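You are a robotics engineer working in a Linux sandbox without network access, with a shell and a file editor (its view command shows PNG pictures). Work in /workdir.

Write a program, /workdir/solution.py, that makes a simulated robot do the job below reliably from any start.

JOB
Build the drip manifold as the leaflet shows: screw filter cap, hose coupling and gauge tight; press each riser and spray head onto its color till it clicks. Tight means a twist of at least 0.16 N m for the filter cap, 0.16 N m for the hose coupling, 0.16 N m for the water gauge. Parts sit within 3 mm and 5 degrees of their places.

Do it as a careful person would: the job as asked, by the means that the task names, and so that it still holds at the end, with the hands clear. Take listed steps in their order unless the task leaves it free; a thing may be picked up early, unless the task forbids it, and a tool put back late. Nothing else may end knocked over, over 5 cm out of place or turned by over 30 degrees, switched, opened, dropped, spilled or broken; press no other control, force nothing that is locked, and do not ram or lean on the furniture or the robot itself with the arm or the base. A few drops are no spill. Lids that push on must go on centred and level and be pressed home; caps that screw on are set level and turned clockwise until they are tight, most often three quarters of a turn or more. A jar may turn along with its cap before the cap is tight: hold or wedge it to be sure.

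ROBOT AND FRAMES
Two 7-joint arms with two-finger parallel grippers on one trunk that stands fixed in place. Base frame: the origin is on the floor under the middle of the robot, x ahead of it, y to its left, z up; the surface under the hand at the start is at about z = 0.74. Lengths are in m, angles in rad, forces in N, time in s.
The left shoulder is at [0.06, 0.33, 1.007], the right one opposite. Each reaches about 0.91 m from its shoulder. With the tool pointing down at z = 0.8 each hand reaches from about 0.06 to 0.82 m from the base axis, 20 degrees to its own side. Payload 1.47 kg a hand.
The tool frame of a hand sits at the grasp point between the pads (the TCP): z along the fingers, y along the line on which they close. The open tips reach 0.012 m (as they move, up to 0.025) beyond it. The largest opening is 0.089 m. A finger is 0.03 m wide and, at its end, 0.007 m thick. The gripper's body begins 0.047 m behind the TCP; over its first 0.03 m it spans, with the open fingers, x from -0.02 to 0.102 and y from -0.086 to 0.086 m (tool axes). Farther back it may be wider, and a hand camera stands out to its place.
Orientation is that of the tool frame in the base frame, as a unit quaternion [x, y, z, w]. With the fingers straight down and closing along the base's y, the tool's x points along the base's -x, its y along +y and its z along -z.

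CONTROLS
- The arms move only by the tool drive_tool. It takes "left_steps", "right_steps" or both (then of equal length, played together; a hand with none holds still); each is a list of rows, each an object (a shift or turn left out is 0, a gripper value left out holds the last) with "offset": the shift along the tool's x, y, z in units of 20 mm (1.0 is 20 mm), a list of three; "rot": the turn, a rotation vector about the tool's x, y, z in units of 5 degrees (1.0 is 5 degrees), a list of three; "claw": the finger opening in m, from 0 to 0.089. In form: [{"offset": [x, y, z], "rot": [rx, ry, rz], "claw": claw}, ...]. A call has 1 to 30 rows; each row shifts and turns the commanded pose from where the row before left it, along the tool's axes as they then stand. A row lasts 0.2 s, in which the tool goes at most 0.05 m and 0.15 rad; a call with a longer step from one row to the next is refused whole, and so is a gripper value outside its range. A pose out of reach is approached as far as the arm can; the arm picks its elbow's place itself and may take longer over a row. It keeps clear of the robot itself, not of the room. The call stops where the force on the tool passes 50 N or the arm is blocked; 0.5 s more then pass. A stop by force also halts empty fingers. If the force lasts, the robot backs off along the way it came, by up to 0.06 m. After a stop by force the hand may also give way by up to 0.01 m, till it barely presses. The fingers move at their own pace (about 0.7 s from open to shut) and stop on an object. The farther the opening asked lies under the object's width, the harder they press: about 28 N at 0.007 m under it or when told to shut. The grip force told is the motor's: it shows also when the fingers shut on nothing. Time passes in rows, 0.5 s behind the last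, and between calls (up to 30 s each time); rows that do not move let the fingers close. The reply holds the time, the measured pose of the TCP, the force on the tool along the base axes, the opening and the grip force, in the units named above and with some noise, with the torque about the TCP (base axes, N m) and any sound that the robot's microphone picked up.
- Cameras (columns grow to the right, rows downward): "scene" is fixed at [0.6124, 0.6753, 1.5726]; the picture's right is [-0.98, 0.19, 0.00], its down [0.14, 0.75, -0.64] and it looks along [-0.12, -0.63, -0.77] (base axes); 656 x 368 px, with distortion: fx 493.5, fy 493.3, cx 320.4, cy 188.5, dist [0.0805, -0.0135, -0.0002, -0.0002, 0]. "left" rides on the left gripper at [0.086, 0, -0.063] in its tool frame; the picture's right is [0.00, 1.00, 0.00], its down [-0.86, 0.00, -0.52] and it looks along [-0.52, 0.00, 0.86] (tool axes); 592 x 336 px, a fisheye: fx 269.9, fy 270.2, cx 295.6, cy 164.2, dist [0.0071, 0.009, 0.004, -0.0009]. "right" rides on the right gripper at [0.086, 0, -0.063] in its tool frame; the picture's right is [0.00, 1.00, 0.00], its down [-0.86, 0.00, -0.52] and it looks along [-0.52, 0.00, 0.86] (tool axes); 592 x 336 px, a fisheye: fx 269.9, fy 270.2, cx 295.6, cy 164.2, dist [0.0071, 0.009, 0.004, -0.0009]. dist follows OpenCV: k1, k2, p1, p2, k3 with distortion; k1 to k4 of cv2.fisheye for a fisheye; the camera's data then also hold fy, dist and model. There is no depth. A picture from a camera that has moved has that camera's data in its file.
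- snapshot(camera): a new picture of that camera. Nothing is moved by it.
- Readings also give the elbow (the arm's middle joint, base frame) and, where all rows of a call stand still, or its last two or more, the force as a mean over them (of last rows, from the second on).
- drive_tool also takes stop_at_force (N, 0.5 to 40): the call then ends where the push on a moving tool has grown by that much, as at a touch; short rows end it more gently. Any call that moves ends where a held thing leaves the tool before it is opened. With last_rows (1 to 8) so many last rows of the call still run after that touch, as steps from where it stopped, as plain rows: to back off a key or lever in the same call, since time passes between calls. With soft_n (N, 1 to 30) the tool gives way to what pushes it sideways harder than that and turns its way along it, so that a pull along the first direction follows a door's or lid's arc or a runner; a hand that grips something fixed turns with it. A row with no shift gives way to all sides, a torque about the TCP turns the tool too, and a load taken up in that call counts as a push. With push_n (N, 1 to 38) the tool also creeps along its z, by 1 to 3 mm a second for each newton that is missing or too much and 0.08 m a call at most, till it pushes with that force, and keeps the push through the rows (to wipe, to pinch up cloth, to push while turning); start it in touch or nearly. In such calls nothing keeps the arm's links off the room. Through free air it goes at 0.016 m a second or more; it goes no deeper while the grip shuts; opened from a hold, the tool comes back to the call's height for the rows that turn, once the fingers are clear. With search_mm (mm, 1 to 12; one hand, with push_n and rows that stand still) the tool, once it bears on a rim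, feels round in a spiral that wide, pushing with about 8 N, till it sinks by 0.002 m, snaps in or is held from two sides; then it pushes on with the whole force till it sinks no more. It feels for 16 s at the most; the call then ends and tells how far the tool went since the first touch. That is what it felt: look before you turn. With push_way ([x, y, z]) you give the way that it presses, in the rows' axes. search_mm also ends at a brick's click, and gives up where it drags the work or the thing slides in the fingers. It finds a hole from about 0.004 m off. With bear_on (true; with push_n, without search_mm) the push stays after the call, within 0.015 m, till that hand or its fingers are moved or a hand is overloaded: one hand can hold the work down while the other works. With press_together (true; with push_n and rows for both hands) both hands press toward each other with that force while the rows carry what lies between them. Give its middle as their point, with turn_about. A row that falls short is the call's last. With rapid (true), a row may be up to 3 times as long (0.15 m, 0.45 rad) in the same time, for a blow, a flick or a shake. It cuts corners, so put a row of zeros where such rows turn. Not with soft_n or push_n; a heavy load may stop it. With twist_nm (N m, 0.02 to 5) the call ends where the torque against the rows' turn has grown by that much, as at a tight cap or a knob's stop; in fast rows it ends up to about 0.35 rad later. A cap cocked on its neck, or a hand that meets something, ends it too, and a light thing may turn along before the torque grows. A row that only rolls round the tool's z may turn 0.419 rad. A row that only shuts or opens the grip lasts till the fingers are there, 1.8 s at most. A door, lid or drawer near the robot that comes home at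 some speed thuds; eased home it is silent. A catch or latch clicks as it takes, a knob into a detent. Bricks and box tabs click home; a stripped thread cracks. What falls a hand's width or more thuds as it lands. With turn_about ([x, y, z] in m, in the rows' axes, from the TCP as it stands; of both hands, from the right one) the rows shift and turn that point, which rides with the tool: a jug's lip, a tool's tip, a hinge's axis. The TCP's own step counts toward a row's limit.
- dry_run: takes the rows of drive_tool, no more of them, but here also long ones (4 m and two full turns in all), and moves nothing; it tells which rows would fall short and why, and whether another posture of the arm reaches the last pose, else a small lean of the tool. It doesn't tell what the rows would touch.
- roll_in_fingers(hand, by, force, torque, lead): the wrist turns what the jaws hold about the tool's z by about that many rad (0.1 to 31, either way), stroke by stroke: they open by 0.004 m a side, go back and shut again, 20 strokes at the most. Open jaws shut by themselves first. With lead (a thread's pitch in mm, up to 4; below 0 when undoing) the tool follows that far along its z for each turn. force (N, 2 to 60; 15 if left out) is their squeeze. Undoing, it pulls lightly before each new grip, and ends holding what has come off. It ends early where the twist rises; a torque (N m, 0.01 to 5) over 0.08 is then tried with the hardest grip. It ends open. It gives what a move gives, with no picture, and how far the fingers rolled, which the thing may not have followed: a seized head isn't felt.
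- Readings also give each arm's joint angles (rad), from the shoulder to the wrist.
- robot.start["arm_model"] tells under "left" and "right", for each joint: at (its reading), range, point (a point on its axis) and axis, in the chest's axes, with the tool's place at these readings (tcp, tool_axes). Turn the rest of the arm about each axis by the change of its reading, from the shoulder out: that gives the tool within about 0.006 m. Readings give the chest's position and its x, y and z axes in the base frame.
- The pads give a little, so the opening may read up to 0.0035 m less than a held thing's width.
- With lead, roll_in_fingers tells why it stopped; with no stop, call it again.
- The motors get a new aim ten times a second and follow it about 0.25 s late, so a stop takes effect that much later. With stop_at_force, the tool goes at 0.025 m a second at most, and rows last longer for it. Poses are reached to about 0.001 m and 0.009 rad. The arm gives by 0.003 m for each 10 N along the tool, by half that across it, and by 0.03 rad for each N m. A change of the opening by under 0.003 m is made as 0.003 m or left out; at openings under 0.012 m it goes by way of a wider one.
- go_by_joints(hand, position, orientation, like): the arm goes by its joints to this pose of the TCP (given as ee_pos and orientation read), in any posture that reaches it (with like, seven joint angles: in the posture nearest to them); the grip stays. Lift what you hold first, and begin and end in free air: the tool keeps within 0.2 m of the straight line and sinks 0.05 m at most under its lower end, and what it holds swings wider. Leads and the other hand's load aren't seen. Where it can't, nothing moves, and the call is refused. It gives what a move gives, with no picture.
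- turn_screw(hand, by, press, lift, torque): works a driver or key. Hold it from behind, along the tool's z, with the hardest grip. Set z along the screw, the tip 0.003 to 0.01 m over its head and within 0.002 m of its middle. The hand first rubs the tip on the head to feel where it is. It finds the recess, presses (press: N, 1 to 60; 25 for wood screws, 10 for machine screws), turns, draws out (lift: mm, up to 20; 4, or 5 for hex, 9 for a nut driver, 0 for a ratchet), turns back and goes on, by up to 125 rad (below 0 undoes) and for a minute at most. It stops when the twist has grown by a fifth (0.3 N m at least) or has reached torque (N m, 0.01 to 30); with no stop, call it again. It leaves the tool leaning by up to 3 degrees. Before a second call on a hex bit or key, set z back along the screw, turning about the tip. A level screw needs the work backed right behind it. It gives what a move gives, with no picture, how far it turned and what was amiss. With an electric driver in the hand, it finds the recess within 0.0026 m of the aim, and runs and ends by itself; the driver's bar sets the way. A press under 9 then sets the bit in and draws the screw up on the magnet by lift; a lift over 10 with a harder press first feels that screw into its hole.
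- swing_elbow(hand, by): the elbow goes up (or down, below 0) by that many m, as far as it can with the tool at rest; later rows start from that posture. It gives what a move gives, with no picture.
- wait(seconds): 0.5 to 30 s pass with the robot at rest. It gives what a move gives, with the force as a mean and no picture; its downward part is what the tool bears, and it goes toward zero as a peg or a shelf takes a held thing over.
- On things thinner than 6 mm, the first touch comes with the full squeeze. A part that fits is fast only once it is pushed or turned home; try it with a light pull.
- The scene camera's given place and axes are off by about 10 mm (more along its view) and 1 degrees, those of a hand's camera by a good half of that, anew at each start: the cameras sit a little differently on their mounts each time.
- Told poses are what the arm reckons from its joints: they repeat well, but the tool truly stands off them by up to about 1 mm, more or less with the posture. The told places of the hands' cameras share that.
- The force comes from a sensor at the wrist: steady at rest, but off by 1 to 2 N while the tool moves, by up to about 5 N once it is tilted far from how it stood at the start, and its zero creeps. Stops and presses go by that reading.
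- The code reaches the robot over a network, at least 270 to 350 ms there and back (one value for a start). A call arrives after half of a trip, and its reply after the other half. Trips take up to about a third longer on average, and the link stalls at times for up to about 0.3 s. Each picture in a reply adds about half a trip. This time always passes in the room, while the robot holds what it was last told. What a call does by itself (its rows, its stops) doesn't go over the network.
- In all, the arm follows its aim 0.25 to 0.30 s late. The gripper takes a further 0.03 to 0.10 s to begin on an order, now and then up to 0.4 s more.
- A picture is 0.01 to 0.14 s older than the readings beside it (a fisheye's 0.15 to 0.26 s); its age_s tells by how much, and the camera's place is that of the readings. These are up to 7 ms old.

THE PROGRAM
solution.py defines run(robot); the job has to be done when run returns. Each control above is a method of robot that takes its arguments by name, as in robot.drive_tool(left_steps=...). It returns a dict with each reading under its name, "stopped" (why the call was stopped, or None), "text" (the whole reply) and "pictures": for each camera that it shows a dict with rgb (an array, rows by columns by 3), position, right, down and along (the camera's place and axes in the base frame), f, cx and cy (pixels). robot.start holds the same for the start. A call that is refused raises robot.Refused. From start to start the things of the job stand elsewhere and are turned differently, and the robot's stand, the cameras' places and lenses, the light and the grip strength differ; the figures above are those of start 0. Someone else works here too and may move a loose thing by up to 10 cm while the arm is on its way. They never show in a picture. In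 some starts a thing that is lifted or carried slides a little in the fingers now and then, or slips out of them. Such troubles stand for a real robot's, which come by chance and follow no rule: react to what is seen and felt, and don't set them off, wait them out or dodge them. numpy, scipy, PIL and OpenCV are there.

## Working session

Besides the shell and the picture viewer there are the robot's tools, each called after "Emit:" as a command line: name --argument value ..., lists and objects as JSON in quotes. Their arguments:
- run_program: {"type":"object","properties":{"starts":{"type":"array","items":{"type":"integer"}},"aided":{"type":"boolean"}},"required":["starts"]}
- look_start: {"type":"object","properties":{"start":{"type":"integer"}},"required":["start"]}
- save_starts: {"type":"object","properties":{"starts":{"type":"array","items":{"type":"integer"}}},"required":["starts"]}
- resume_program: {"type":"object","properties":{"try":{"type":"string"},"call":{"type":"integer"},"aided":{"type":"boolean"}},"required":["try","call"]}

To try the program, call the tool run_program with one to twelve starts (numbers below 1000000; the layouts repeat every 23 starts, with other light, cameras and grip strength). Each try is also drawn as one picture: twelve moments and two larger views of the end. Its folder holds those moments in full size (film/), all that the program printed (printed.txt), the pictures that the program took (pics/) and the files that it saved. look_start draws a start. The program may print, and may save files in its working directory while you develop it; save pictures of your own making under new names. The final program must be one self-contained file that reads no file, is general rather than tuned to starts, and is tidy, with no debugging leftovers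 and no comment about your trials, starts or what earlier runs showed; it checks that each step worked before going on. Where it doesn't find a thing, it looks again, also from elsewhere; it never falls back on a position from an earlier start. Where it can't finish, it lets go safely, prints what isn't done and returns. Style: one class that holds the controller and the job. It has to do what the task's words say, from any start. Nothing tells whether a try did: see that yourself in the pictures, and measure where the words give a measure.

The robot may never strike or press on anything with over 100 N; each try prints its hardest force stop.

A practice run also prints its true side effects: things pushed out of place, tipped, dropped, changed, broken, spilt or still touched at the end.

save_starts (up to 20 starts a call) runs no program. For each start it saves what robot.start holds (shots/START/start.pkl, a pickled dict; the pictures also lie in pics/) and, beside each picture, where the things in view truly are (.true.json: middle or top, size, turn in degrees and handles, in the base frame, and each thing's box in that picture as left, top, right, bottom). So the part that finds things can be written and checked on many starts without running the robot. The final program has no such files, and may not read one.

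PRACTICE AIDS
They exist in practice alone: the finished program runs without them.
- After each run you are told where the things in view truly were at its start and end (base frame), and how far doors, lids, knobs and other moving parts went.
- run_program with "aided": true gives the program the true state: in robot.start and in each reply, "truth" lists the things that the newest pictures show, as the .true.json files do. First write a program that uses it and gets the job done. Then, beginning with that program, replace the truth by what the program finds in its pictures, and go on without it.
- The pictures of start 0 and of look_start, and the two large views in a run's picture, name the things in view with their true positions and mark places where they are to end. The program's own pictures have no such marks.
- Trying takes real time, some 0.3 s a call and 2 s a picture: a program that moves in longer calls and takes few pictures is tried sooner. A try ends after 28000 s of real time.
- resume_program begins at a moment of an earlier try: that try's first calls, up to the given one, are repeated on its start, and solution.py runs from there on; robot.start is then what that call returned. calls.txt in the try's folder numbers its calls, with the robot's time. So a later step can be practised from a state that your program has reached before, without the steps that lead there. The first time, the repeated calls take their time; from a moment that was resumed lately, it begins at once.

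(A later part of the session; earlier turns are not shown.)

```bash
cd /workdir && cat src/e_motion.py
```

```text
# ---------------------------------------------------------------- the controller and the job

FAINT, FOUND, SURE = 0.37, 0.45, 0.58
TIGHT = 0.2
TURN = 2 * np.pi
LOOKOUTS = {'left': ((-320, 60), (-100, -130), (-330, -40)), 'right': ((320, 60), (100, -130), (330, -40))}


class Assembler:
    """Drives the two arms and builds the manifold. A step that fails raises RuntimeError."""

    def __init__(self, robot):
        self.robot = robot
        self.state = robot.start
        self.arms = {hand: arm_from(robot.start, hand) for hand in HANDS}
        self.mounts = {hand: np.eye(4) for hand in HANDS}
        self.parts = kit()
        self.manifold = None
        self.fixtures = []
        self.clutter = np.full(MAP_SIZE, 125, np.int16)
        self.table = None
        self.held = None
        self.fumbled = None
        self.clicked = False
        self.looks = 0
        self.poorest_match = 0.26

    # ------------------------------------------------------------ readings and calls

    def tool(self, hand):
        turn = Rotation.from_quat(self.state[hand + '_orientation']).as_rotvec()
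        return pose(1000 * (self.state[hand + '_ee_pos'] - TABLE), turn)

    def joints(self, hand):
        """The joint angles; of the two sets that bend the shoulder alike, the one with less twist."""
        joints = np.array(self.state[hand + '_joint angles'])
        if abs(joints[2]) > np.pi / 2 and abs(joints[0]) > np.pi / 2:
            joints[:3] = joints[:3] * (1, -1, 1) - np.pi * np.sign(joints[:3]) * (1, 0, 1)
        return joints

    def opening(self, hand):
        return 1000 * self.state[hand + '_width']

    def force(self, hand):
        return np.array(self.state[hand + '_wrist_force'])

    def twist(self, hand):
        return self.state[hand + '_torque'][2]

    def drive(self, hand, rows, **options):
        """Play the rows; tell why they were stopped, if they were."""
        for first in range(0, len(rows), 30):
            self.state = self.robot.drive_tool(**{hand + '_steps': rows[first:first + 30]}, **options)
            self.clicked |= any(line.startswith('heard') and ('snap' in line or 'click' in line)
                                for line in self.state['text'].splitlines())
            if self.state['stopped']:
                break
        if self.held and self.opening(self.held.hand) < 0.6 * self.held.width:
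            part, self.held = self.held.part, None
            part.state, part.at, self.fumbled = 'lost', self.tool(hand), hand
            raise RuntimeError(f'the {part.name} slipped from the fingers')
        return self.state['stopped']

    def move(self, hand, goal, start=None, step=45.0, **options):
        """Go straight to the goal and come to rest."""
        start = self.tool(hand) if start is None else start
        return self.drive(hand, rows_along(divided([start, goal], step)) + [{}], **options)

    def lift(self, hand, by):
        self.move(hand, raised(self.tool(hand), by), step=20)

    def grip(self, hand, opening):
        self.drive(hand, [{'claw': min(opening, OPEN) / 1000}])

    def push_down(self, hand, force, bias):
        """Press straight down while giving way to the sides."""
        way = -self.tool(hand)[2, :3]
        self.drive(hand, [{}] * 6, push_n=float(np.clip(force + bias, 1, 38)), push_way=way.tolist(), soft_n=1)

    def snapshot(self, hand):
        picture = picture_from(self.robot.snapshot(camera=hand)['pictures'][hand], hand, self.opening(hand))
        picture.camera = picture.told @ self.mounts[hand]
        return picture

    # ------------------------------------------------------------ what stands where

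    def assembly(self):
        """The shape of the manifold with the parts that are fast on it, in its own axes."""
        return MANIFOLD + [moved([part.piece], pose((part.port, 0, part.home)))[0]
                           for part in self.parts if part.state == 'done']

    def loose_things(self, but=None):
        return self.fixtures + [moved([part.piece], part.at)[0] for part in self.parts
                                if part is not but and part.state in ('loose', 'set')]

    def things(self, but=None):
        return moved(self.assembly(), self.manifold) + self.loose_things(but)

    def relief(self, but=None, clutter=True):
        return widened(np.maximum(heights_of(self.things(but)), self.clutter * clutter))

    def over_port(self, part, height):
        return self.manifold @ pose((part.port, 0, height))

    # ------------------------------------------------------------ getting about

    def crowding(self, maps, tools, opening):
        """A cost for how near the hand comes to things at each pose; inf where it would touch."""
        return (nearness(maps, apply(tools, finger_points(opening)), 2, 6, True)
                + nearness(maps, apply(tools, body_points(opening)), 6, 16))

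    def postures(self, hand, maps, tools, headroom=0.0):
        """For each tool pose the best joint angles that also reach that much higher, and their cost."""
        arm, now = self.arms[hand], self.joints(hand)
        aim = place_of(tools) - arm.points[0]
        seeds = np.tile([[0, 0.3, 0, 1.7, 0, 1.2, 0], [0, 0.3, 0, 2.0, 1.9, 1.2, 0],
                         [0, 0.3, 0, 2.0, -1.9, 1.2, 0], [*now[:6], 0]], (len(tools), 1, 1))
        seeds[:, :3, 0] = np.arctan2(aim[:, 1], aim[:, 0])[:, None] * arm.axes[0, 2]
        goals = np.repeat(tools, 4, 0)
        joints, reached = backward(arm, goals, seeds.reshape(-1, 7))
        cost = nearness(maps, link_points(arm, joints), 56, 80)
        if headroom:
            joints, higher = backward(arm, raised(goals, headroom), joints, 8)
            reached &= higher
        strain = np.maximum(np.abs(joints - (0, 0.3, 0, 1.65, 0, 1.3, 0)) - (1.5, 0.7, 0.7, 0.85, 2.4, 0.8, 2.5), 0)
        cost += 3 * strain.sum(1) + 0.15 * np.abs(joints - now).max(1) + np.where(reached, 0, np.inf)
        best = cost.reshape(-1, 4).argmin(1) + 4 * np.arange(len(tools))
        return joints[best], cost[best]

    def choices(self, hand, maps, tools, opening, headroom):
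        """The joints above, and the cost of, every tool pose of an array."""
        flat = tools.reshape(-1, 4, 4)
        tips = apply(flat, grid((-15, 15), (-opening / 2 - 7, opening / 2 + 7), (fingertip(opening),)))
        joints, cost = np.zeros((len(flat), 7)), np.full(len(flat), np.inf)
        upright = np.flatnonzero((flat[:, 2, 2] < 0.2) & (tips[..., 2].min(1) > 0.5))
        for batch in np.array_split(upright, len(upright) // 500 + 1):
            cost[batch] = self.crowding(maps, flat[batch], opening)
            clear = batch[np.isfinite(cost[batch])]
            if len(clear):
                joints[clear], posture = self.postures(hand, maps, flat[clear], headroom)
                cost[clear] += posture
        return joints.reshape(*tools.shape[:-2], 7), cost.reshape(tools.shape[:-2])

    def grasps(self, hand, maps, places, holds, opening, headroom, step=15):
        """The best way round for the hand, for a part at each of the places in each of the holds."""
        tools = places[:, None, None] @ about(Z, np.arange(0, 360, step)) @ inverse(holds)[:, None]
        joints, cost = self.choices(hand, maps, tools, opening, headroom)
        best = (*np.indices(cost.shape[:2]), cost.argmin(2))
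        return Record(tools=tools[best], joints=joints[best], cost=cost[best])

    def routes(self, hand, maps, goal, joints):
        """Clear paths to the goal that follow an even change of the joints, the best first.

        A part is carried gently, and where there is room it rises on its way in from the table's edge.
        """
        arm, start, now = self.arms[hand], self.tool(hand), self.joints(hand)
        trial = forward(arm, np.linspace(now, joints, 13))[0]
        shifts, turns = gap(trial[:-1], trial[1:])
        along = np.linspace(now, joints, int(12 * max(shifts.max() / 43, turns.max() / 7.5)) + 2)
        direct = np.array([start, *forward(arm, along[1:-1])[0], goal])
        gone = np.cumsum([0, *length(np.diff(direct[:, :2, 3], axis=0))])
        solid = [finger_points(self.opening(hand)), body_points(self.opening(hand))]
        carrying = self.held and self.held.hand == hand
        if carrying:
            solid.append(apply(self.held.hold, convex_bits(self.held.part.piece)[:, ::2].reshape(-1, 3)))
        found = []
        for level, sloping in grid((0, 80, 110, 140, 170, 200, 235, 270, 310, 350), (0, 1) if carrying else (0,)):
            rise = np.clip(level - direct[:, 2, 3], 0, gone if sloping else None)
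            over, bent, reached = within_reach(arm, direct, along, rise)
            path = divided([start, *over, goal], 30 if carrying else 45)
            path = path[np.append(True, np.abs(np.diff(path, axis=0)).max((1, 2)) > 1e-6)]
            points = apply(divided([raised(start, rise[0]), *over, goal], 12, 0.07)[1:], np.vstack(solid))
            if not intrusion(maps, points, 2).any():
                cost = ((intrusion(maps, points, 16) > 0) + 5 * (intrusion(maps, points, 6) > 0)
                        + 1 * (points[..., 2].min(1) < 55)).sum()
                cost += 5 * (intrusion(maps, link_points(arm, bent), 56) > 0).sum()
                found.append((cost + level / 200 - 4 * sloping + 1000 * (not reached), path))
        return [path for _, path in sorted(found, key=lambda entry: entry[0])]

    def follow(self, hand, maps, goal, joints):
        """Go along the best clear path that the arm can do; tell whether there was one."""
        if np.abs(joints - self.joints(hand)).max() < 1.5 and np.less(gap(self.tool(hand), goal), (12, 12)).all():
            return not self.move(hand, goal)
        for path in self.routes(hand, maps, goal, joints):
            coarse = path[np.unique(np.linspace(0, len(path) - 1, 31).round().astype(int))]
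            if 'fall short' not in self.robot.dry_run(**{hand + '_steps': rows_along(coarse)})['text']:
                stopped = self.drive(hand, rows_along(path) + [{}])
                if stopped or np.greater(gap(self.tool(hand), goal), (10, 5)).any():
                    raise RuntimeError(f'the {hand} hand did not arrive ({stopped})')
                return True
        return False

    def travel(self, hand, maps, goal, joints, opening=None):
        """Take the hand through free air to the goal, if need be by a detour, and set the fingers' opening."""
        if opening is not None and opening < self.opening(hand) - 3:
            self.grip(hand, opening)
        if not self.follow(hand, maps, goal, joints):
            self.park(hand)
            self.set_opening(hand, opening)
            if not self.follow(hand, maps, goal, joints):
                raise RuntimeError(f'the {hand} hand has no clear way')
        self.set_opening(hand, opening)

    def set_opening(self, hand, opening):
        if opening is not None and abs(opening - self.opening(hand)) > 1:
            self.grip(hand, opening)

    def park(self, hand):
        """Take the hand out to its own side, and undo any twist that its shoulder has gathered."""
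        shoulder, maps = self.arms[hand].points[0], self.relief(clutter=self.table is None)
        goal = pose((shoulder[0] + 230, 1.45 * shoulder[1], 330)) @ about(Z, 90 * np.sign(shoulder[1])) @ POINTING_DOWN
        joints = self.postures(hand, maps, goal[None])[0][0]
        if gap(self.tool(hand), goal)[0] > 30 and not self.follow(hand, maps, goal, joints):
            raise RuntimeError(f'the {hand} hand has no clear way aside')
        if abs(self.state[hand + '_joint angles'][2]) > 1.6:
            self.state = self.robot.go_by_joints(
                hand=hand, position=(place_of(goal) / 1000 + TABLE).tolist(),
                orientation=Rotation.from_matrix(goal[:3, :3]).as_quat().tolist(), like=joints.tolist())

    def make_way_for(self, hand):
        self.park(HANDS[1 - HANDS.index(hand)])

    # ------------------------------------------------------------ looking

    def view(self, hand, target, distance, yaw=None, pitch=10):
        """Pictures, one or none, of the target from about this distance and direction."""
        self.make_way_for(hand)
        maps = self.relief()
        angles = grid(np.arange(0, 360, 15), (-20, -10, 0, 10, 20, 30, 40))
        tools = about(Z, angles[:, 0]) @ POINTING_DOWN @ about(Y, angles[:, 1])
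        tools = pose(target - place_of(tools @ CAMERA @ pose(distance * Z))) @ tools
        sight = target + np.linspace(0.3, 1, 30)[:, None] * (place_of(tools @ CAMERA) - target)[:, None]
        solid = apply(tools, np.vstack([finger_points(OPEN), body_points(OPEN)]))
        joints, cost = self.postures(hand, maps, tools)
        cost += np.abs(angles[:, 1] - pitch) / 15
        if yaw is not None:
            cost += np.abs((angles[:, 0] - yaw + 180) % 360 - 180) / 15
        cost[(intrusion(maps, sight, 0) > 0) | (intrusion(maps, solid, 16) > 0)] = np.inf
        for k in np.argsort(cost)[:min(3, np.isfinite(cost).sum())]:
            try:
                self.travel(hand, maps, tools[k], joints[k])
                return [self.snapshot(hand)]
            except RuntimeError as setback:
                print(f'Trying another viewpoint: {setback}.')
        return []

    def nearest_hand(self, place):
        return min(HANDS, key=lambda hand: length(self.arms[hand].points[0] - place))

    def on_bench(self, x, y, height):
        return place_of(self.manifold @ pose((x, y, height)))

    def locate(self, pictures, least):
        """Fit the manifold and the cameras' mounts to the pictures; keep them, and tell so, if they match."""
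        for picture in pictures:
            picture.camera = picture.told
            read_paints(picture)
        guesses = rough_manifold(pictures) @ pose(grid((-9, 0, 9), (-9, 0, 9), (0,)))
        score, manifold, mounts = best_of(calibrate(pictures, guess) for guess in guesses)
        if score > least:
            self.manifold, self.mounts = manifold, mounts
        return score > least

    def prepare(self, pictures, in_the_way=()):
        for picture in pictures:
            picture.camera = picture.told @ self.mounts[picture.hand]
            read_paints(picture, in_the_way)

    def find_manifold(self):
        """Find the manifold from where the hands stand, else from higher up and other sides."""
        pictures = [picture_from(self.state['pictures'][hand], hand, self.opening(hand)) for hand in HANDS]
        for shift, turn in (((60, 0, 70), 40), ((60, 0, 0), 50), ((-120, 60, 0), 45), (None, None)):
            if self.locate(pictures, FAINT):
                return pictures
            for hand, side in zip(HANDS, (1, -1)) if shift else ():
                tool = self.tool(hand)
                self.move(hand, pose(place_of(tool) + np.multiply(shift, (1, side, 1)))
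                          @ about(Z, side * turn) @ pose(-place_of(tool)) @ tool)
                pictures.append(self.snapshot(hand))
        raise RuntimeError('the manifold is nowhere to be seen')

    def tour(self):
        """Pictures of the manifold from close by and of the bench round it, by each hand."""
        pictures = []
        for hand, side, middle in zip(HANDS, (1, -1), (-20, 70)):
            close = self.on_bench(middle, 0, 85)
            far = [self.on_bench(x, y, 130) for x, y in LOOKOUTS[hand]]
            for target, distance, yaw, pitch in ((close, 180, 15, 0), (far[0], 200, 45, 10), (close, 170, 90, 20),
                                                 (far[1], 220, 90, 25), (far[2], 200, 135, 15),
                                                 (close, 180, 180, 25), (close, 180, 255, 5)):
                pictures += self.view(hand, target, distance, side * yaw, pitch)
        return pictures

    def survey(self):
        """Look at the bench from many sides: this tells how the cameras sit and where all things are."""
        pictures = self.find_manifold()
        self.prepare(pictures)
        self.fixtures = leaflets(pictures, self.manifold)
        for _ in range(3):
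            closer = self.tour()
            if self.locate(closer, FOUND):
                break
        else:
            raise RuntimeError('the pictures of the manifold do not agree')
        pictures += closer
        self.prepare(pictures)
        self.fixtures = leaflets(pictures, self.manifold)
        self.prepare(pictures, self.things())
        self.table = table_and_clutter(pictures, self.things())[0]
        for part in self.parts:
            self.spot(part, pictures)
        self.fixtures += blocks(pictures, self.parts, self.things())
        self.clutter = table_and_clutter(pictures, self.things())[1]

    def spot(self, part, pictures, least=FOUND):
        """Search the pictures for the part, on the table or else on the board; tell whether it is there.

        What lay on the table while the part was known to be elsewhere is not the part.
        """
        others = self.things(part)
        ground = heights_of(others)[::2, ::2]
        strangers = grown(grown(self.clutter[::2, ::2] > 0, -4), 20) & part.known
        in_reach = np.any([length(SPOTS - arm.points[0]) < 900 for arm in self.arms.values()], 0)
        on_table = grown(grown(self.table, 68), -52) & in_reach & ~strangers
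        score, at = search(part, pictures, others, (ground < 20) & on_table)
        if score < SURE:
            score, at = best_of([(score, at), search(part, pictures, others, (16 < ground) & (ground < 20), 18)])
        if score > least:
            part.state, part.at, part.known = 'loose', at, part.known or score > SURE
        return score > least

    def look_for(self, part):
        """Look for a lost part, first round where it last was, then all over the bench; tell if it is found."""
        targets = [self.on_bench(x, y, 130) for x, y in [(0, 0), *LOOKOUTS['left'], *LOOKOUTS['right']]]
        if part.at is not None:
            last = place_of(part.at) * (1, 1, 0) + 130 * Z
            targets = [last, last] + sorted(targets, key=lambda target: length(target - last))
        pictures = []
        for target in targets:
            hand, self.looks = self.nearest_hand(target), self.looks + 1
            for picture in self.view(hand, target, 190, (20 + self.looks * 97 % 200) * (1 if hand == 'left' else -1)):
                read_paints(picture, moved(self.assembly(), self.manifold) + self.fixtures)
                pictures.append(picture)
                if self.spot(part, pictures, SURE):
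                    self.review(pictures)
                    return True
        return self.spot(part, pictures)

    def review(self, pictures):
        """Search anew for any loose part that the pictures no longer show in its place."""
        for part in self.parts:
            if part.state == 'loose':
                others = self.things(part)
                showing = [picture for picture in pictures if sees(picture, middle_of(part, part.at), others)]
                if showing and settle(part, part.at, showing, others)[0] < 0.25:
                    self.spot(part, pictures)

    def check_manifold(self, picture):
        """Follow the manifold, which may have slid; tell whether the picture showed it near its place.

        If not, the hand goes to look from above. Where that shows it unmoved, such a poor match is let pass in future.
        """
        held = moved([self.held.part.piece], picture.tool @ self.held.hold) if self.held else []
        match, at = refit(self.assembly(), self.manifold, [picture], self.loose_things() + held)
        near = match >= self.poorest_match
        if not near:
            pictures = [picture] + self.view(picture.hand, self.on_bench(0, 0, 130), 220)
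            self.prepare(pictures)
            score, at = refit(self.assembly(), rough_manifold(pictures), pictures[-1:], ())
            if score < 0.3:
                raise RuntimeError('the manifold is not where it was')
            if gap(at, self.manifold)[0] < 6:
                self.poorest_match = 0.7 * match
        for part in self.parts:
            if part.state == 'set':
                part.at = at @ inverse(self.manifold) @ part.at
        self.manifold = at
        return near
```

```bash
cd /workdir && cat src/b2_parts.py && cat dev/seat.py && cat dev/debug.py
```

```text
# ---------------------------------------------------------------- the kit

COLOURS = ('red', 'yellow', 'green', 'blue')
INLET, HOUSING, GAUGE_PORT = -150, -85, -15
SOCKETS = dict(zip(COLOURS, (40, 77, 114, 151)))
RISER_LENGTHS = dict(zip(COLOURS, (66, 81, 96, 111)))
RISER_FOOT = 50
MANIFOLD = [
    box((-179.6, -44.8, 0), (179.6, 44.8, 18), 'board'),
    lathe((-169, 0, 'grey'), (-169, 15.5, 'grey'), (-134.5, 15.5, 'grey'), (-134.5, 13.5, 'grey'),
          (164.5, 13.5, 'grey'), (164.5, 15.7, 'grey'), (174.5, 15.7, 'grey'), (174.5, 0),
          at=pose(31.4 * Z) @ about(Y, 90)),
    lathe((31, 14, 'grey'), (60, 14, 'grey'), (60, 9.7, 'grey'), (72, 9.7, 'grey'), (72, 0),
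          at=pose(INLET * X)),
    lathe((18, 20.9, 'black'), (69, 20.9, 'black'), (69, 16, 'black'), (79.5, 16, 'black'), (79.5, 0),
          at=pose(HOUSING * X)),
    lathe((31, 10.8, 'grey'), (64, 10.8, 'grey'), (64, 0), at=pose(GAUGE_PORT * X)),
    *(box((x - 15.6, -42, 18), (x + 15.6, -22.2, 18.3), colour) for colour, x in SOCKETS.items()),
    *(lathe((31, 10.3, 'grey'), (56.5, 10.3, colour), (61.1, 10.3, colour), (61.1, 6.3, colour),
            (59.9, 6.3, 'grey'), (RISER_FOOT, 6.3, 'grey'), (RISER_FOOT, 0), at=pose(x * X))
      for colour, x in SOCKETS.items()),
]
GAUGE_BLOCK = box((-25, -25, 0), (25, 25, 17), 'pale wood')
SCREEN = lathe((0, 0, 'rust'), (0, 11.5, 'unknown'), (1.7, 12.9, 'rust'), (6.7, 12.9, 'unknown'), (21.2, 12.9, 'rust'),
               (24.8, 12.9, 'unknown'), (39.3, 12.9, 'rust'), (44.3, 12.9, 'unknown'), (46, 11.5, 'rust'), (46, 0))
FAR_SCREEN = lathe((0, 0, 'orange'), (0, 12.9, 'orange'), (6.3, 12.9, 'unknown'), (39.3, 12.9, 'orange'),
                   (44.3, 12.9, 'orange'), (46, 11.5, 'orange'), (46, 0))
CAP = lathe((0, 0, 'dark'), (0, 21.5, 'dark'), (25.4, 21.5, 'dark'), (28, 19.5, 'dark'), (28, 0))
COUPLING = lathe((0, 0, 'brass'), (0, 15, 'brass'), (14, 15, 'brass'), (14, 12.5, 'brass'),
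                 (17, 12.5, 'brass'), (17, 8.7, 'brass'), (28.5, 8.7, 'brass'), (28.5, 7.5, 'brass'),
                 (33, 7.5, 'dark'), (35, 7.5, 'brass'), (40, 7.5, 'brass'), (40, 0))
STEM = (0, 0, 'gold'), (0, 5, 'gold'), (11, 5, 'gold'), (11, 8.4, 'gold'), (18, 8.4, 'steel'), (18, 19, 'unknown')
GAUGE = lathe(*STEM, (20, 21, 'unknown'), (36.5, 21, 'slate'), (37.9, 19.2, 'bright'), (37.9, 1.7, 'dark'), (37.9, 0))
FAR_GAUGE = lathe(*STEM, (20, 21, 'unknown'), (38, 19.8, 'white'), (38, 0))


def riser_shape(top, colour):
    return lathe((0, 0, 'unknown'), (0, 3.6, 'unknown'), (2.2, 5.6, 'dark'), (12.2, 5.6, colour),
                 (12.2, 7.9, colour), (13, 8.8, colour), (27.3, 8.8, colour), (28.1, 7.9, colour),
                 (28.1, 6.25, 'dark'), (top - 8.6, 6.25, 'dark'), (top - 8.6, 4, colour),
                 (top - 1.2, 4, colour), (top, 2.8, colour), (top, 0))


def head_shape(colour, groove):
    return lathe((9, 0, 'dark'), (9, 4, 'dark'), (1.5, 4, colour), (0, 5.5, colour), (0, 8.3, colour),
                 (13.4, 8.3, colour), (14.7, 6.7, groove), (14.7, 2.3, 'dark'), (17.5, 2.3, groove),
                 (20.3, 8, colour), (20.8, 8, colour), (20.8, 0))


def resting(piece, tilt, floor=0.0):
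    """The piece's pose when it lies at this tilt with its middle over the origin."""
    lying = about(Y, tilt) @ pose(-piece.middle[:3])
    return raised(lying, floor - apply(lying, convex_bits(piece).reshape(-1, 3))[:, 2].min())


def new_part(name, piece, paint, spot, tilts, floor=0.0, pitch=0.0, from_afar=None, shading=None, toppled=None,
             **figures):
    """A part of the kit.

    It rests at one of the tilts (upright on this floor) and is found by a paint round a spot of its
    axis, or by another paint, spot and radius when toppled. It is gripped over a span of its axis where
    it has a width, no lower than lowest. It goes onto a port: its foot meets the rim, is set down to its seat,
    and ends at home.
    """
    top, radius = piece.profile.max(0)
    return Record(name=name, piece=piece, from_afar=from_afar or piece, shading=shading, paint=paint, spot=spot,
                  marks=[toppled if toppled and tilt else (paint, spot, radius) for tilt in tilts],
                  rests=np.array([resting(piece, tilt, 0 if tilt else floor) for tilt in tilts]),
                  top=top, radius=radius, pitch=pitch, state='lost', at=None, known=False, turned=0.0, **figures)


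def kit():
    """The parts, in the leaflet's order."""
    parts = [
        new_part('filter screen', SCREEN, 'orange', 45, (0, 90), span=(36, 46), width=25.6, lowest=36.5,
                 port=HOUSING, rim=80, seat=46, home=46, from_afar=FAR_SCREEN),
        new_part('filter cap', CAP, 'slate', 27, (0, 90), span=(7, 28), width=44, lowest=6,
                 port=HOUSING, rim=80, seat=78, home=70, pitch=2, toppled=('dark', 14, 21)),
        new_part('hose coupling', COUPLING, 'brass', 12, (104, 0, 180), span=(0, 14), width=30, lowest=-7,
                 port=INLET, rim=73, seat=71, home=62, pitch=2),
        new_part('water gauge', GAUGE, 'white', 38, (0, 51, 90, 180), span=(21, 38), width=42, lowest=4,
                 port=GAUGE_PORT, rim=64, seat=60, home=54, pitch=1.5, from_afar=FAR_GAUGE, toppled=('gold', 10, 8)),
    ]
    near = {colour: 'gold' if colour == 'yellow' else colour for colour in COLOURS}
    for colour, top in RISER_LENGTHS.items():
        parts.append(new_part(colour + ' riser', riser_shape(top, near[colour]), colour, 20,
                              (0, 90 + np.degrees(3.1 / (top - 36))), floor=7,
                              span=(top - 36, top - 9), width=12.5, lowest=30,
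                              port=SOCKETS[colour], rim=61.5, seat=RISER_FOOT + 2, home=RISER_FOOT,
                              from_afar=riser_shape(top, colour)))
    for colour, top in RISER_LENGTHS.items():
        rim = RISER_FOOT + top
        parts.append(new_part(colour + ' spray head', head_shape(near[colour], near[colour]), colour, 10,
                              (90, 0, 180), span=(0, 13), width=16.6, lowest=-30,
                              port=SOCKETS[colour], rim=rim, seat=rim - 3.5, home=rim - 9,
                              from_afar=head_shape(colour, colour), shading=head_shape(colour, 'dark')))
    return parts


def middle_of(part, at):
    return place_of(at @ pose(part.top / 2 * Z))


def floor_under(part, at):
    return apply(at, convex_bits(part.piece).reshape(-1, 3))[:, 2].min()


def hold_of(part, slant, along, depth):
    """The part's pose in the tool's axes when the point that far along it lies this deep in the fingers."""
    inside = pose((fingertip(part.width) - np.asarray(depth))[..., None] * Z)
    return inside @ about(Y, 180 - slant) @ pose(-np.asarray(along)[..., None] * Z)


def holds_for(part, rest):
    """The best hold at each slant for the part where it rests like this, and the cost of each."""
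    tip, (low, high) = fingertip(part.width), part.span
    lying, floor = abs(rest[2, 2]) < 0.9, floor_under(part, rest)
    choices = grid(np.arange(low - 10, high + 10, 1.0), np.arange(0, 16, 0.5))
    holds, costs = [], []
    for slant in np.outer((-1, 1), np.arange(40, 101, 5)).flat if lying else np.arange(-30, 31, 10):
        trial = hold_of(part, slant, *choices.T)
        line = apply(trial, np.linspace(low, high, 14)[:, None] * Z)
        inside = np.clip(np.minimum(15 - np.abs(line[..., 0]), tip - line[..., 2]) / 5, 0, 1)
        middle = (line * inside[..., None]).sum(1) / (inside.sum(1)[:, None] + 1e-9)
        cost = (4 * (1 - inside.mean(1)) + 0.05 * np.abs(middle[:, 0]) + 0.01 * np.abs(tip - middle[:, 2] - 12)
                + (0 if lying else abs(slant) / 15))
        pads = apply(inverse(trial), grid((-15, 15), (0,), (tip, tip - 30)))
        floors = [apply(rest @ about(Z, spin), pads)[..., 2].min(1) for spin in (0, 180)]
        cost[(pads[..., 2].min(1) < part.lowest) | (np.maximum(*floors) < floor + 1.3)] = np.inf
        cost[line[:, -1, 2] < -20] = np.inf
        if cost.min() < 2.5 or not lying:
            holds.append(trial[cost.argmin()])
            costs.append(cost.min())
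    return np.array(holds), np.array(costs)


def makeshift_holds(part):
    """Widths, holds and costs of pinches that will do for moving a part: across it, or from end to end.

    A part that stands on its head is best taken askew, so that it can be laid on its side.
    """
    across, ends = about(Y, np.arange(0, 360, 15))[:, None], about(X, (-90, 90))[:, None]
    kinds = [(part.width, across, np.linspace(*part.span, 5)[1:-1])]
    if abs(part.at[2, 2]) < 0.3 and part.top < OPEN - 7:
        kinds.append((part.top, ends, [part.top / 2]))
    if 'riser' in part.name:
        kinds.append((2 * part.radius, across, [part.spot]))
    shift, depth = grid((-10, -5, 0, 5, 10), (3, 5, 7, 11)).T
    for width, turns, alongs in kinds:
        inside = pose(np.outer(shift, X) + np.outer(fingertip(width) - depth, Z))
        holds = inside[:, None] @ (turns @ pose(-np.outer(alongs, Z))).reshape(-1, 4, 4)
        askew = 20 * np.abs(holds[..., 2, 2] - 0.7) * (part.at[2, 2] < -0.9)
        yield width, holds.reshape(-1, 4, 4), ((np.abs(shift) / 8 + 6 / depth)[:, None] + askew).ravel()


def turning_hold(part, slant):
    """The deepest hold at this slant that stays above the port, with the axis through the pads."""
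    depth, angle = 12, np.radians(slant)
    return hold_of(part, slant, max(part.span[0] - 1, 1) + depth * np.cos(angle) + 15 * abs(np.sin(angle)), depth)

_rng=np.random.default_rng(int(time.time()*1e3)%10**6)
def _truth(s,hand,part):
    p=s.snapshot(hand); t=_R.now.get(part.name); return p,(None if t is None else (_c(t),t['tilt']))
def _cycle(s,part,method,d,curve):
    held,hand=s.held,s.held.hand
    maps,rise=s.relief(),part.rim-part.seat+25
    way=s.grasps(hand,maps,s.over_port(part,part.seat)[None],held.hold[None],held.opening,rise)
    if not held.direct or not np.isfinite(way.cost[0,0]): return s.put_down()
    if gap(s.tool(hand),way.tools[0,0])[0]>45: s.travel(hand,maps,raised(way.tools[0,0],rise),way.joints[0,0])
    fw=unit(s.tool(hand)[:3,2]*(1,1,0))
    for height in (5,3.5):
        p,t0=_truth(s,hand,part); s.check_hold(p)
        if not s.check_manifold(p): return
        goal=stood_on(p.tool@held.hold,place_of(s.over_port(part,part.rim+height))+d*fw)@inverse(held.hold)
        s.move(hand,goal,p.tool,step=8,stop_at_force=4)
    bias=s.force(hand)[2]; f0=s.foot(); feet=[]
    for f in {'A':(5,),'B':(5,10),'C':(5,10,16),'D':(5,10),'E':(3,5,5)}[method]:
        s.push_down(hand,f,bias); feet.append([(s.foot()-f0)@fw,s.foot()[2]-part.rim])
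    p,t1=_truth(s,hand,part)
    s.drive(hand,[{}]*3); res=s.force(hand)[2]-bias
    if curve:
        out=[]
        for dz in [1]*3+[-1]*7+[1]*7+[-1]*3:
            s.drive(hand,rows_along(np.array([s.tool(hand),raised(s.tool(hand),dz)]))+[{}]*3); out.append((round(s.foot()[2]-part.rim,1),round(s.force(hand)[2]-bias,1)))
        print('CURVE',part.name,np.array(out).T.tolist())
    if method=='D':
        for k in range(4):
            if s.force(hand)[2]-bias<1: break
            s.drive(hand,rows_along(np.array([s.tool(hand),raised(s.tool(hand),.7)]))+[{}]*3)
    res2=s.force(hand)[2]-bias; z=s.foot()[2]-part.rim
    s.held=None; s.grip(hand,held.opening); s.drive(hand,[{}]*4); p,t2=_truth(s,hand,part)
    on=t2 is not None and t2[0][2]>part.rim+3
    print('CYCLE',dict(n=_R.n,part=part.name[:3],up=int(s.tool(hand)[2,0]>0),m=method,d=float(d),t0=t0 and t0[1],t1=t1 and t1[1],z1=t1 and round(float(part.rim+10.4-t1[0][2]),1),feet=np.round(feet,1).tolist(),res=round(float(res),1),res2=round(float(res2),1),on=bool(on),t2=t2 and t2[1],z2=t2 and round(float(part.rim+10.4-t2[0][2]),1),clicked=s.clicked))
    if not on:
        part.state,part.at='lost',s.over_port(part,part.seat); s.lift(hand,40); return
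    s.take_hold(held); s.held=held; s.lift(hand,12)
    p,t3=_truth(s,hand,part)
    if t3 is None or t3[1]>3 or abs(t2[0][2]-t1[0][2])>1.5 or _rng.random()<.15: s.lift(hand,20); held.direct=False
def _build(s):
    s.survey(); P={p.name:p for p in s.parts}
    for colour in ('yellow','red'):
        if not s.fit(P[colour+' riser']): return
        part=P[colour+' spray head']; k=0; bad=0; _R.part=part
        while k<20 and bad<8:
            if part.state!='held': bad+=not s.attempt(s.advance,part); continue
            s.clicked=False
            bad+=not s.attempt(_cycle,s,part,'ABCDE'[_rng.integers(5)] if k else 'A',_rng.choice([-1.5,0,0,1.5]) if k else 0,k==0); k+=1
        if s.held: s.attempt(s.put_down)
Debug.build=_build


# ======== development only
import resource, builtins, time, pickle, traceback
_log=open('log.txt','w')
def print(*a,**k): builtins.print(*a,**k,file=_log,flush=True)
np.set_printoptions(linewidth=220,suppress=True,precision=2)
_R=Record(n=0,A=None,T={},part=None)
def _c(t): return (1000*(np.array(t['centre'])-TABLE)).round(1)
def _d(a,b):
    m=inverse(a)@b; return np.r_[place_of(m),np.degrees(turn_of(m))]
def _wrap(name,fmt):
    f=globals()[name]
    def g(*a,**k):
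        r=f(*a,**k); print('     ',name,*fmt(a,r)); return r
    globals()[name]=g
_wrap('search',lambda a,r:(a[0].name,'%.2f'%r[0],None if r[1] is None else (middle_of(a[0],r[1]),r[1][:3,2])))
_wrap('confirm',lambda a,r:('%.2f'%r[0],middle_of(a[0],r[1]),'moved',middle_of(a[0],r[1])-middle_of(a[0],a[1]),'axis',r[1][:3,2],round(a[1][:3,2]@r[1][:3,2],3)))
_wrap('refit',lambda a,r:('%.2f'%r[0],_d(a[1],r[1])[[0,1,2,5]],'at',r[1][:2,3],'%.2f'%np.degrees(turn_of(r[1])[2])))
_rh=refit_hold
def refit_hold(*a): r=_rh(*a); _R.H.append(r); return r
class Proxy:
    def __init__(s,r): s.r=r; s.start=r.start; s.Refused=r.Refused
    def __getattr__(s,name):
        def f(**k):
            _R.n+=1; r=getattr(s.r,name)(**k)
            if name=='dry_run' and 'fall short' in r['text']: print(_R.n,'dry_run',r['text'][:400].replace('\n',' '))
            elif name=='snapshot':
                T={t['name']:t for t in r.get('truth',())}; _R.T.update(T); _R.now=T; m=T.get('drip manifold'); t=_R.part and T.get(_R.part.name)
                print(_R.n,'snapshot',k['camera'],*(['TRUE man',_c(m)[:2],m['yaw']] if m else []),*(['TRUE part',_c(t),t['yaw'],t['tilt']] if t else []))
            elif name!='dry_run':
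                h=k.get('hand') or [x for x in HANDS if x+'_steps' in k][0]
                extra=[l for l in r['text'].split('\n') if l and not l.startswith(('left','right','chest','time','stops so far'))]
                print(_R.n,h[0],len(k.get(h+'_steps',())),{a:(round(b,2) if isinstance(b,float) else b) for a,b in k.items() if 'steps' not in a and a not in('push_way','soft_n')} or '','t',r['time'],(1000*(r[h+'_ee_pos']-TABLE)).round(1),'F',np.array(r[h+'_wrist_force']),'T',np.array(r[h+'_torque']),'w %.1f'%(1000*r[h+'_width']),'q',np.array(r[h+'_joint angles']) if len(k.get(h+'_steps',()))>8 else r[h+'_joint angles'][6],extra or '')
            return r
        return f
class Debug(Assembler):
    def advance(s,part):
        _R.part=part
        print('==',part.name,part.state,'call',_R.n,'t',s.state['time'],'cpu %.0f'%time.process_time())
        pickle.dump({k:v for k,v in vars(s).items() if k not in('robot','state','table','clutter','survey','fit')},open('state_%03d.pkl'%_R.n,'wb'))
        return Assembler.advance(s,part)
    def locate(s,P,G):
        r=Assembler.locate(s,P,G); print('      calibrate',r,len(P),r and place_of(s.manifold),*(_d(np.eye(4),m) for m in s.mounts.values())); return r
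    def survey(s):
        Assembler.survey(s); pickle.dump((np.packbits(s.table),np.packbits(s.clutter>0)),open('maps.pkl','wb'))
    def snapshot(s,hand):
        p=Assembler.snapshot(s,hand)
        pickle.dump(dict(opening=s.opening(hand),camera=p.camera,manifold=s.manifold,held=s.held and (s.held.part.name,s.held.hold),parts={q.name:(q.state,q.at) for q in s.parts}),open('snap_%03d.pkl'%_R.n,'wb'))
        return p
    def check_hold(s,p):
        h=s.held; part=h.part; old=h.hold; _R.H=[]; Assembler.check_hold(s,p); t=_R.now.get(part.name)
        print('      hold',np.array([e[0] for e in _R.H]),middle_of(part,h.hold)-middle_of(part,old),'%.1f'%np.degrees(turn_of(h.hold@inverse(old)))[1],'SLID' if len(_R.H)>4 else '',*(['true-old',apply(inverse(p.tool),_c(t)[None])[0]-middle_of(part,old),'tilt %.0f'%np.degrees(np.arccos(min(1,(p.tool@old)[2,2]))),t['tilt']] if t else []))
    def choose_pick(s,part):
        w=Assembler.choose_pick(s,part); print('   pick',w.hand,'width',w.width,round(w.opening-w.width),'slant',round(np.degrees(np.arctan2(w.hold[0,2],-w.hold[2,2]))),'direct',w.direct,'clutter',w.clutter,'z',w.tool[:3,2],w.joints); return w
    def choose_stroke(s,part):
        w=Assembler.choose_stroke(s,part); print('   stroke',w.hand,'slant',round(np.degrees(np.arctan2(w.hold[0,2],-w.hold[2,2]))),'angle %.2f'%w.angle,w.joints); return w
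    def choose_place(s,maps):
        r=Assembler.choose_place(s,maps); print('   place',middle_of(s.held.part,r[0]),r[0][:3,2],'z',r[1][:3,2]); return r
    def push_down(s,hand,force,bias):
        Assembler.push_down(s,hand,force,bias)
        if s.held: p=s.held.part; print('      foot',place_of(inverse(s.over_port(p,p.rim))@pose(s.foot())),'tilt %.1f'%np.degrees(np.arccos(min(1,(s.tool(hand)@s.held.hold)[2,2]))))
def run(robot):
    _R.A=A=Debug(Proxy(robot))
    try:
        if RESUME:
            vars(A).update(pickle.load(open(RESUME+'/state_%03d.pkl'%CALL,'rb'))); t,c=pickle.load(open(RESUME+'/maps.pkl','rb')); _R.n=CALL
            for old,new in zip(A.parts,kit()): vars(old).update({k:v for k,v in vars(new).items() if k not in('state','at','turned')})
            A.table=np.unpackbits(t)[:SPOTS[...,0].size].reshape(SPOTS.shape[:2])>0; A.clutter=np.int16(55)*np.unpackbits(c).reshape(MAP_SIZE); A.survey=lambda:pickle.dump((t,c),open('maps.pkl','wb'))
            pass
        A.build()
    except Exception: print(traceback.format_exc())
    print('END t',A.state['time'],'cpu %.0f'%time.process_time(),'rss',resource.getrusage(0).ru_maxrss//1024)
    builtins.print(''.join(l for l in open('log.txt') if l.startswith(('Setback','Giving','Not done','The mani','END','Trying','Traceback')))[-500:])
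```

```bash
cd /workdir && cat src/d_finding.py && sed -n '/^def refit_hold/,/^def /p' src/c_vision.py
```

```text
# ---------------------------------------------------------------- finding things on the table

SPOT = 2 * CELL
SPOTS = grid(*(corner + SPOT * np.arange(size // 2) for corner, size in zip(MAP_CORNER, MAP_SIZE)), (0,))
SPOTS = SPOTS.reshape(MAP_SIZE[0] // 2, MAP_SIZE[1] // 2, 3)


def best_of(scored):
    return max(scored, key=lambda entry: entry[0])


def read_paints(picture, in_the_way=()):
    """Note at half size how the picture fits each paint, and how far its view is free."""
    pixels = np.dstack(np.meshgrid(*(np.arange(0, size, 2) for size in picture.rgb.shape[1::-1])))
    ways = rays_through(picture, pixels[::2, ::2])
    depth = np.minimum(free_sight(picture, ways.reshape(-1, 3), in_the_way), 9000).reshape(ways.shape[:2])
    depth = cv2.resize(cv2.erode(np.float32(depth), None), pixels.shape[1::-1], interpolation=cv2.INTER_NEAREST)
    picture.depth = depth * in_view(picture, pixels)
    fits = paint_fits(picture.rgb[::2, ::2] * picture.gains)
    picture.fits = np.ascontiguousarray(np.moveaxis(np.uint8(255 * fits), -1, 0))


def sightings(picture, level, paint):
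    """For the spots of a level plane: how well each shows the paint, and how well it is seen."""
    points = np.float32(apply(inverse(picture.camera), SPOTS + level * Z))
    pixels, distance = np.float32(project(picture, points) / 2), length(points)
    seen = cv2.remap(picture.depth, pixels, None, cv2.INTER_NEAREST) > distance
    fit = cv2.remap(picture.fits[PAINT_NUMBER[paint]], pixels, None, cv2.INTER_LINEAR) / 255
    return fit * seen, seen * np.minimum(300 / distance, 1) ** 2


def votes(pictures, level, paint):
    """How well the pictures agree that the paint lies at each spot of a level plane."""
    total, weight = 0, 0.2
    for picture in pictures:
        fit, seen = sightings(picture, level, paint)
        total, weight = total + fit * seen, weight + seen
    return total / weight


def blurred(values, by):
    return cv2.GaussianBlur(np.float32(values), None, by / SPOT)


def best_match(marks, yaws):
    """The pose on the table at which marks, each a map and a place on the thing, add up highest."""
    found = []
    for turned in about(Z, yaws):
        match = sum(np.roll(values, np.rint(-turned[:2, :2] @ place / SPOT).astype(int), (0, 1))
                    for values, place in marks)
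        found.append((match.max(), pose(SPOTS.reshape(-1, 3)[match.argmax()]) @ turned))
    return best_of(found)[1]


def rough_manifold(pictures):
    """The manifold by its coloured tags and rings."""
    marks = [(blurred(votes(pictures, level, colour), 5), (x, y))
             for colour, x in SOCKETS.items() for level, y in ((18, -32), (60, 0))]
    board = blurred(votes(pictures, 18, 'board'), 5) / 4
    marks += [(board, place) for place in grid((-160, -50, 60, 160), (32,))]
    return best_match(marks, np.arange(0, 360, 3))


def calibrate(pictures, manifold):
    """The score and pose of the manifold, fitted together with the way each camera sits on its hand."""
    def placed(numbers):
        return manifold @ pose(numbers[..., :3], numbers[..., 3:4] * Z)

    def mount(numbers, hand):
        own = numbers[..., 4 + 6 * HANDS.index(hand):]
        return pose(own[..., :3], own[..., 3:6])

    numbers, score = align(
        MANIFOLD, pictures, lambda n, picture: inverse(picture.camera @ mount(n, picture.hand)) @ placed(n),
        [8, 8, 0.1, 0.04] + 2 * [3, 3, 4, 0.008, 0.008, 0.008], (9, 5, 3, 2, 2))
    return score, placed(numbers), {hand: mount(numbers, hand) for hand in HANDS}


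def leaflets(pictures, manifold):
    """The shapes of the sheets of paper that lean back behind the line of the manifold."""
    bare = sum(fit * (seen > 0.2) for fit, seen in (sightings(p, 0, 'wood') for p in pictures)) > 0.8
    spots = apply(inverse(manifold), SPOTS)
    paper = ~bare & (blurred(votes(pictures, 0, 'white'), 6) > 0.25) & (np.abs(spots[..., 1] - 95) < 50)
    paper = cv2.morphologyEx(np.uint8(paper), cv2.MORPH_OPEN, np.ones((3, 3))) > 0
    count, labels = cv2.connectedComponents(cv2.dilate(np.uint8(paper), np.ones((9, 9))))
    shape = []
    for sheet in (spots[paper & (labels == k)] for k in range(1, count)):
        (left, front, _), right = np.percentile(sheet, 0.5, axis=0) - SPOT, sheet[:, 0].max() + SPOT
        before = (left < spots[..., 0]) & (spots[..., 0] < right) & (np.abs(spots[..., 1] - front + 60) < 60)
        if len(sheet) * SPOT ** 2 > 3000 and bare[before].mean() > 0.15:
            at = manifold @ pose(front * Y)
            shape += [box((left, 0, 0), (right, 3, 300), at=at @ about(X, -27)),
                      box((left, 135, 0), (right, 200, 268), at=at)]
    return shape


def refit(shape, at, pictures, in_the_way, turn=0.03):
    """The score and pose of a shape that stands on the table near this pose."""
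    def placed(numbers):
        return at @ pose(numbers[..., :3], numbers[..., 3:] * Z)

    numbers, score = align(shape, pictures, lambda n, picture: inverse(picture.camera) @ placed(n),
                           (4, 4, 0.03, turn), (8, 4, 2, 2), in_the_way)
    return score, placed(numbers)


def blocks(pictures, parts, in_the_way):
    """The shapes of the gauge's block, a pale square with a hole, and of the one that holds the risers."""
    pale = votes(pictures, 17, 'pale wood')
    marks = [(pale, place[::way]) for place in grid((-18, -8, 8, 18), (-18, 18)) for way in (1, -1)]
    marks += [(-pale, place[::way]) for place in grid((-12, 12), (-33, 33)) for way in (1, -1)]
    square = best_match(marks + [(-4 * pale, (0, 0))], np.arange(0, 90, 10))
    near = nearest_views(pictures, place_of(square) + 20 * Z, in_the_way)
    shape = moved([GAUGE_BLOCK], best_of(refit([GAUGE_BLOCK], square @ about(Z, yaw), near, in_the_way, 0.2)
                                         for yaw in (0, 30, 60))[1])
    feet = [place_of(part.at) * (1, 1, 0) for part in parts
            if part.at is not None and 'riser' in part.name and part.at[2, 2] > 0.9]
    if len(feet) > 1:
        apart, one, other = best_of((length(other - one), one, other) for one in feet for other in feet)
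        row = pose(one, np.arctan2(*(other - one)[1::-1]) * Z)
        shape.append(box((-24, -24, 0), (apart + 24, 24, 19), at=row))
    return shape


def grown(mask, by):
    """The mask of spots with a border of this width added, or taken off if it is below 0."""
    disc = cv2.getStructuringElement(cv2.MORPH_ELLIPSE, (2 * int(abs(by) / SPOT) + 1,) * 2)
    return (cv2.dilate if by > 0 else cv2.erode)(np.uint8(mask), disc) > 0


def table_and_clutter(pictures, known):
    """Where the table is, and a height map of the things on it that are not known."""
    bare = cv2.medianBlur(np.uint8(votes(pictures, 0, 'wood') > 0.3), 3)
    _, labels, figures, _ = cv2.connectedComponentsWithStats(1 - bare)
    small = (figures[:, cv2.CC_STAT_AREA] * SPOT ** 2 < 30000)[labels] & (bare == 0)
    explained = grown(heights_of(known)[::2, ::2] > 0, 20)
    _, labels, figures, _ = cv2.connectedComponentsWithStats(np.uint8(grown((bare > 0) | small | explained, -16)))
    table = grown(labels == 1 + figures[1:, cv2.CC_STAT_AREA].argmax(), 24) & ((bare > 0) | small)
    return table, np.kron(np.int16(55) * (small & ~explained), np.ones((2, 2), np.int16))


def free_places(table, maps, room, near):
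    """Some places on the table, close to a point, that have this much room round them."""
    free = cv2.distanceTransform(np.uint8(table & (maps[0][::2, ::2] == 0)), cv2.DIST_L2, 5) * SPOT
    cost = np.where(free > 0.6 * room, length(SPOTS - near) + 15 * np.maximum(room - free, 0), np.inf)
    places = []
    while len(places) < 7 and np.isfinite(cost.min()):
        places.append(SPOTS.reshape(-1, 3)[cost.argmin()])
        cost[length(SPOTS - places[-1]) < 60] = np.inf
    return np.reshape(places, (-1, 3))


def sees(picture, place, in_the_way):
    point = apply(inverse(picture.camera), place[None])
    return (in_view(picture, project(picture, point), 12)
            & (free_sight(picture, unit(point), in_the_way) > length(point)))[0]


def nearest_views(pictures, place, in_the_way):
    """The three pictures that show the place from closest by."""
    showing = [picture for picture in pictures if sees(picture, place, in_the_way)]
    return sorted(showing, key=lambda picture: length(place_of(picture.camera) - place))[:3]


def settle(part, at, pictures, in_the_way, reaches=(5, 3, 2), spread=4.0):
    """Shift and turn the part on the table till it matches the pictures; its score and pose."""
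    middle = apply(at, part.spot * Z[None])[0]
    close = any(length(place_of(picture.camera) - middle) < 200 for picture in pictures)
    piece = part.piece if close else part.from_afar

    def placed(numbers):
        return pose(middle + numbers[..., :3], numbers[..., 3:] * Z) @ pose(-middle) @ at

    numbers, score = align([piece], pictures, lambda n, picture: inverse(picture.camera) @ placed(n),
                           (spread, spread, 1e-3, 0.4), reaches, in_the_way)
    at = placed(numbers)
    score = np.sqrt(score * likeness(piece, part.paint, at, pictures, in_the_way))
    if part.shading:
        score *= 0.88 + 0.25 * shade_match(part.shading, at, pictures, in_the_way)
    stands_oddly = abs(at[2, 2]) > 0.9 and abs(part.rests[0][2, 2]) < 0.9
    return score * (0.88 if stands_oddly else 1), at


def spins_of(rest, step=45):
    """The rest turned all ways round that look different."""
    return about(Z, np.arange(0, 360, step if abs(rest[2, 2]) < 0.9 else 360)) @ rest


def best_rest(part, score, at, pictures, in_the_way):
    """The given score and pose, unless the part matches better another way round in the same place."""
    if len(part.rests) > 2:
        under = pose(middle_of(part, at) * (1, 1, 0) + floor_under(part, at) * Z)
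        other = best_of(settle(part, turned, pictures, in_the_way, (6, 3, 2))
                        for rest in part.rests for turned in under @ spins_of(rest))
        if other[0] > score + 0.02:
            return other
    return score, at


def confirm(part, at, picture, in_the_way):
    """The best score and pose of the part near this pose."""
    return best_rest(part, *settle(part, at, [picture], in_the_way, (10, 5, 3, 2)), [picture], in_the_way)


def search(part, pictures, in_the_way, allowed, floor=0):
    """The best score and pose of the part on this floor, among the allowed spots where its paint shows."""
    found = []
    for rest, (paint, mark, radius) in zip(raised(part.rests, floor), part.marks):
        across, _, level = apply(rest, mark * Z[None])[0]
        shown = votes(pictures, level, paint)
        peaks = (blurred(shown, 0.5 * radius) - 0.8 * blurred(shown, 1.5 * radius)) * allowed
        tops = np.flatnonzero((peaks == cv2.dilate(peaks, np.ones((7, 7)))) & (peaks > max(0.08, 0.4 * peaks.max())))
        for top in sorted(tops, key=lambda k: -peaks.flat[k])[:5]:
            spot = SPOTS.reshape(-1, 3)[top]
            near = nearest_views(pictures, spot + level * Z, in_the_way)
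            tries = [settle(part, at, near[:1], in_the_way, (5, 3))
                     for at in pose(spot) @ spins_of(pose(-across * X) @ rest)]
            for score, at in sorted(tries, key=lambda entry: -entry[0])[:3]:
                if score > 0.2:
                    score, at = settle(part, at, near, in_the_way, (3, 2, 2))
                    found.append((score * (1 if part.known or paint == part.paint else 0.6), at, near))
    found = [entry for entry in found if allowed[tuple(k // 2 for k in cells_of(middle_of(part, entry[1])))]]
    score, at, near = best_of([(0.0, None, []), *found])
    return best_rest(part, score, at, near, in_the_way) if near else (score, at)


def refit_hold(part, hold, picture, ways):
    """The score and hold of the part between the fingers, which may have turned a little and gone about these ways."""
    middle = apply(hold, np.mean(part.span) * Z[None])[0]

    def held(numbers):
        return pose(middle + numbers[..., 1:] @ ways, numbers[..., :1] * Y) @ pose(-middle) @ hold

    numbers, score = align([part.piece], [picture], lambda n, _: inverse(picture.camera) @ picture.tool @ held(n),
                           (0.015, 1, 1, 1), (8, 4, 2, 2))
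    hold = held(numbers)
    return np.sqrt(score * likeness(part.piece, part.paint, picture.tool @ hold, [picture])), hold
```

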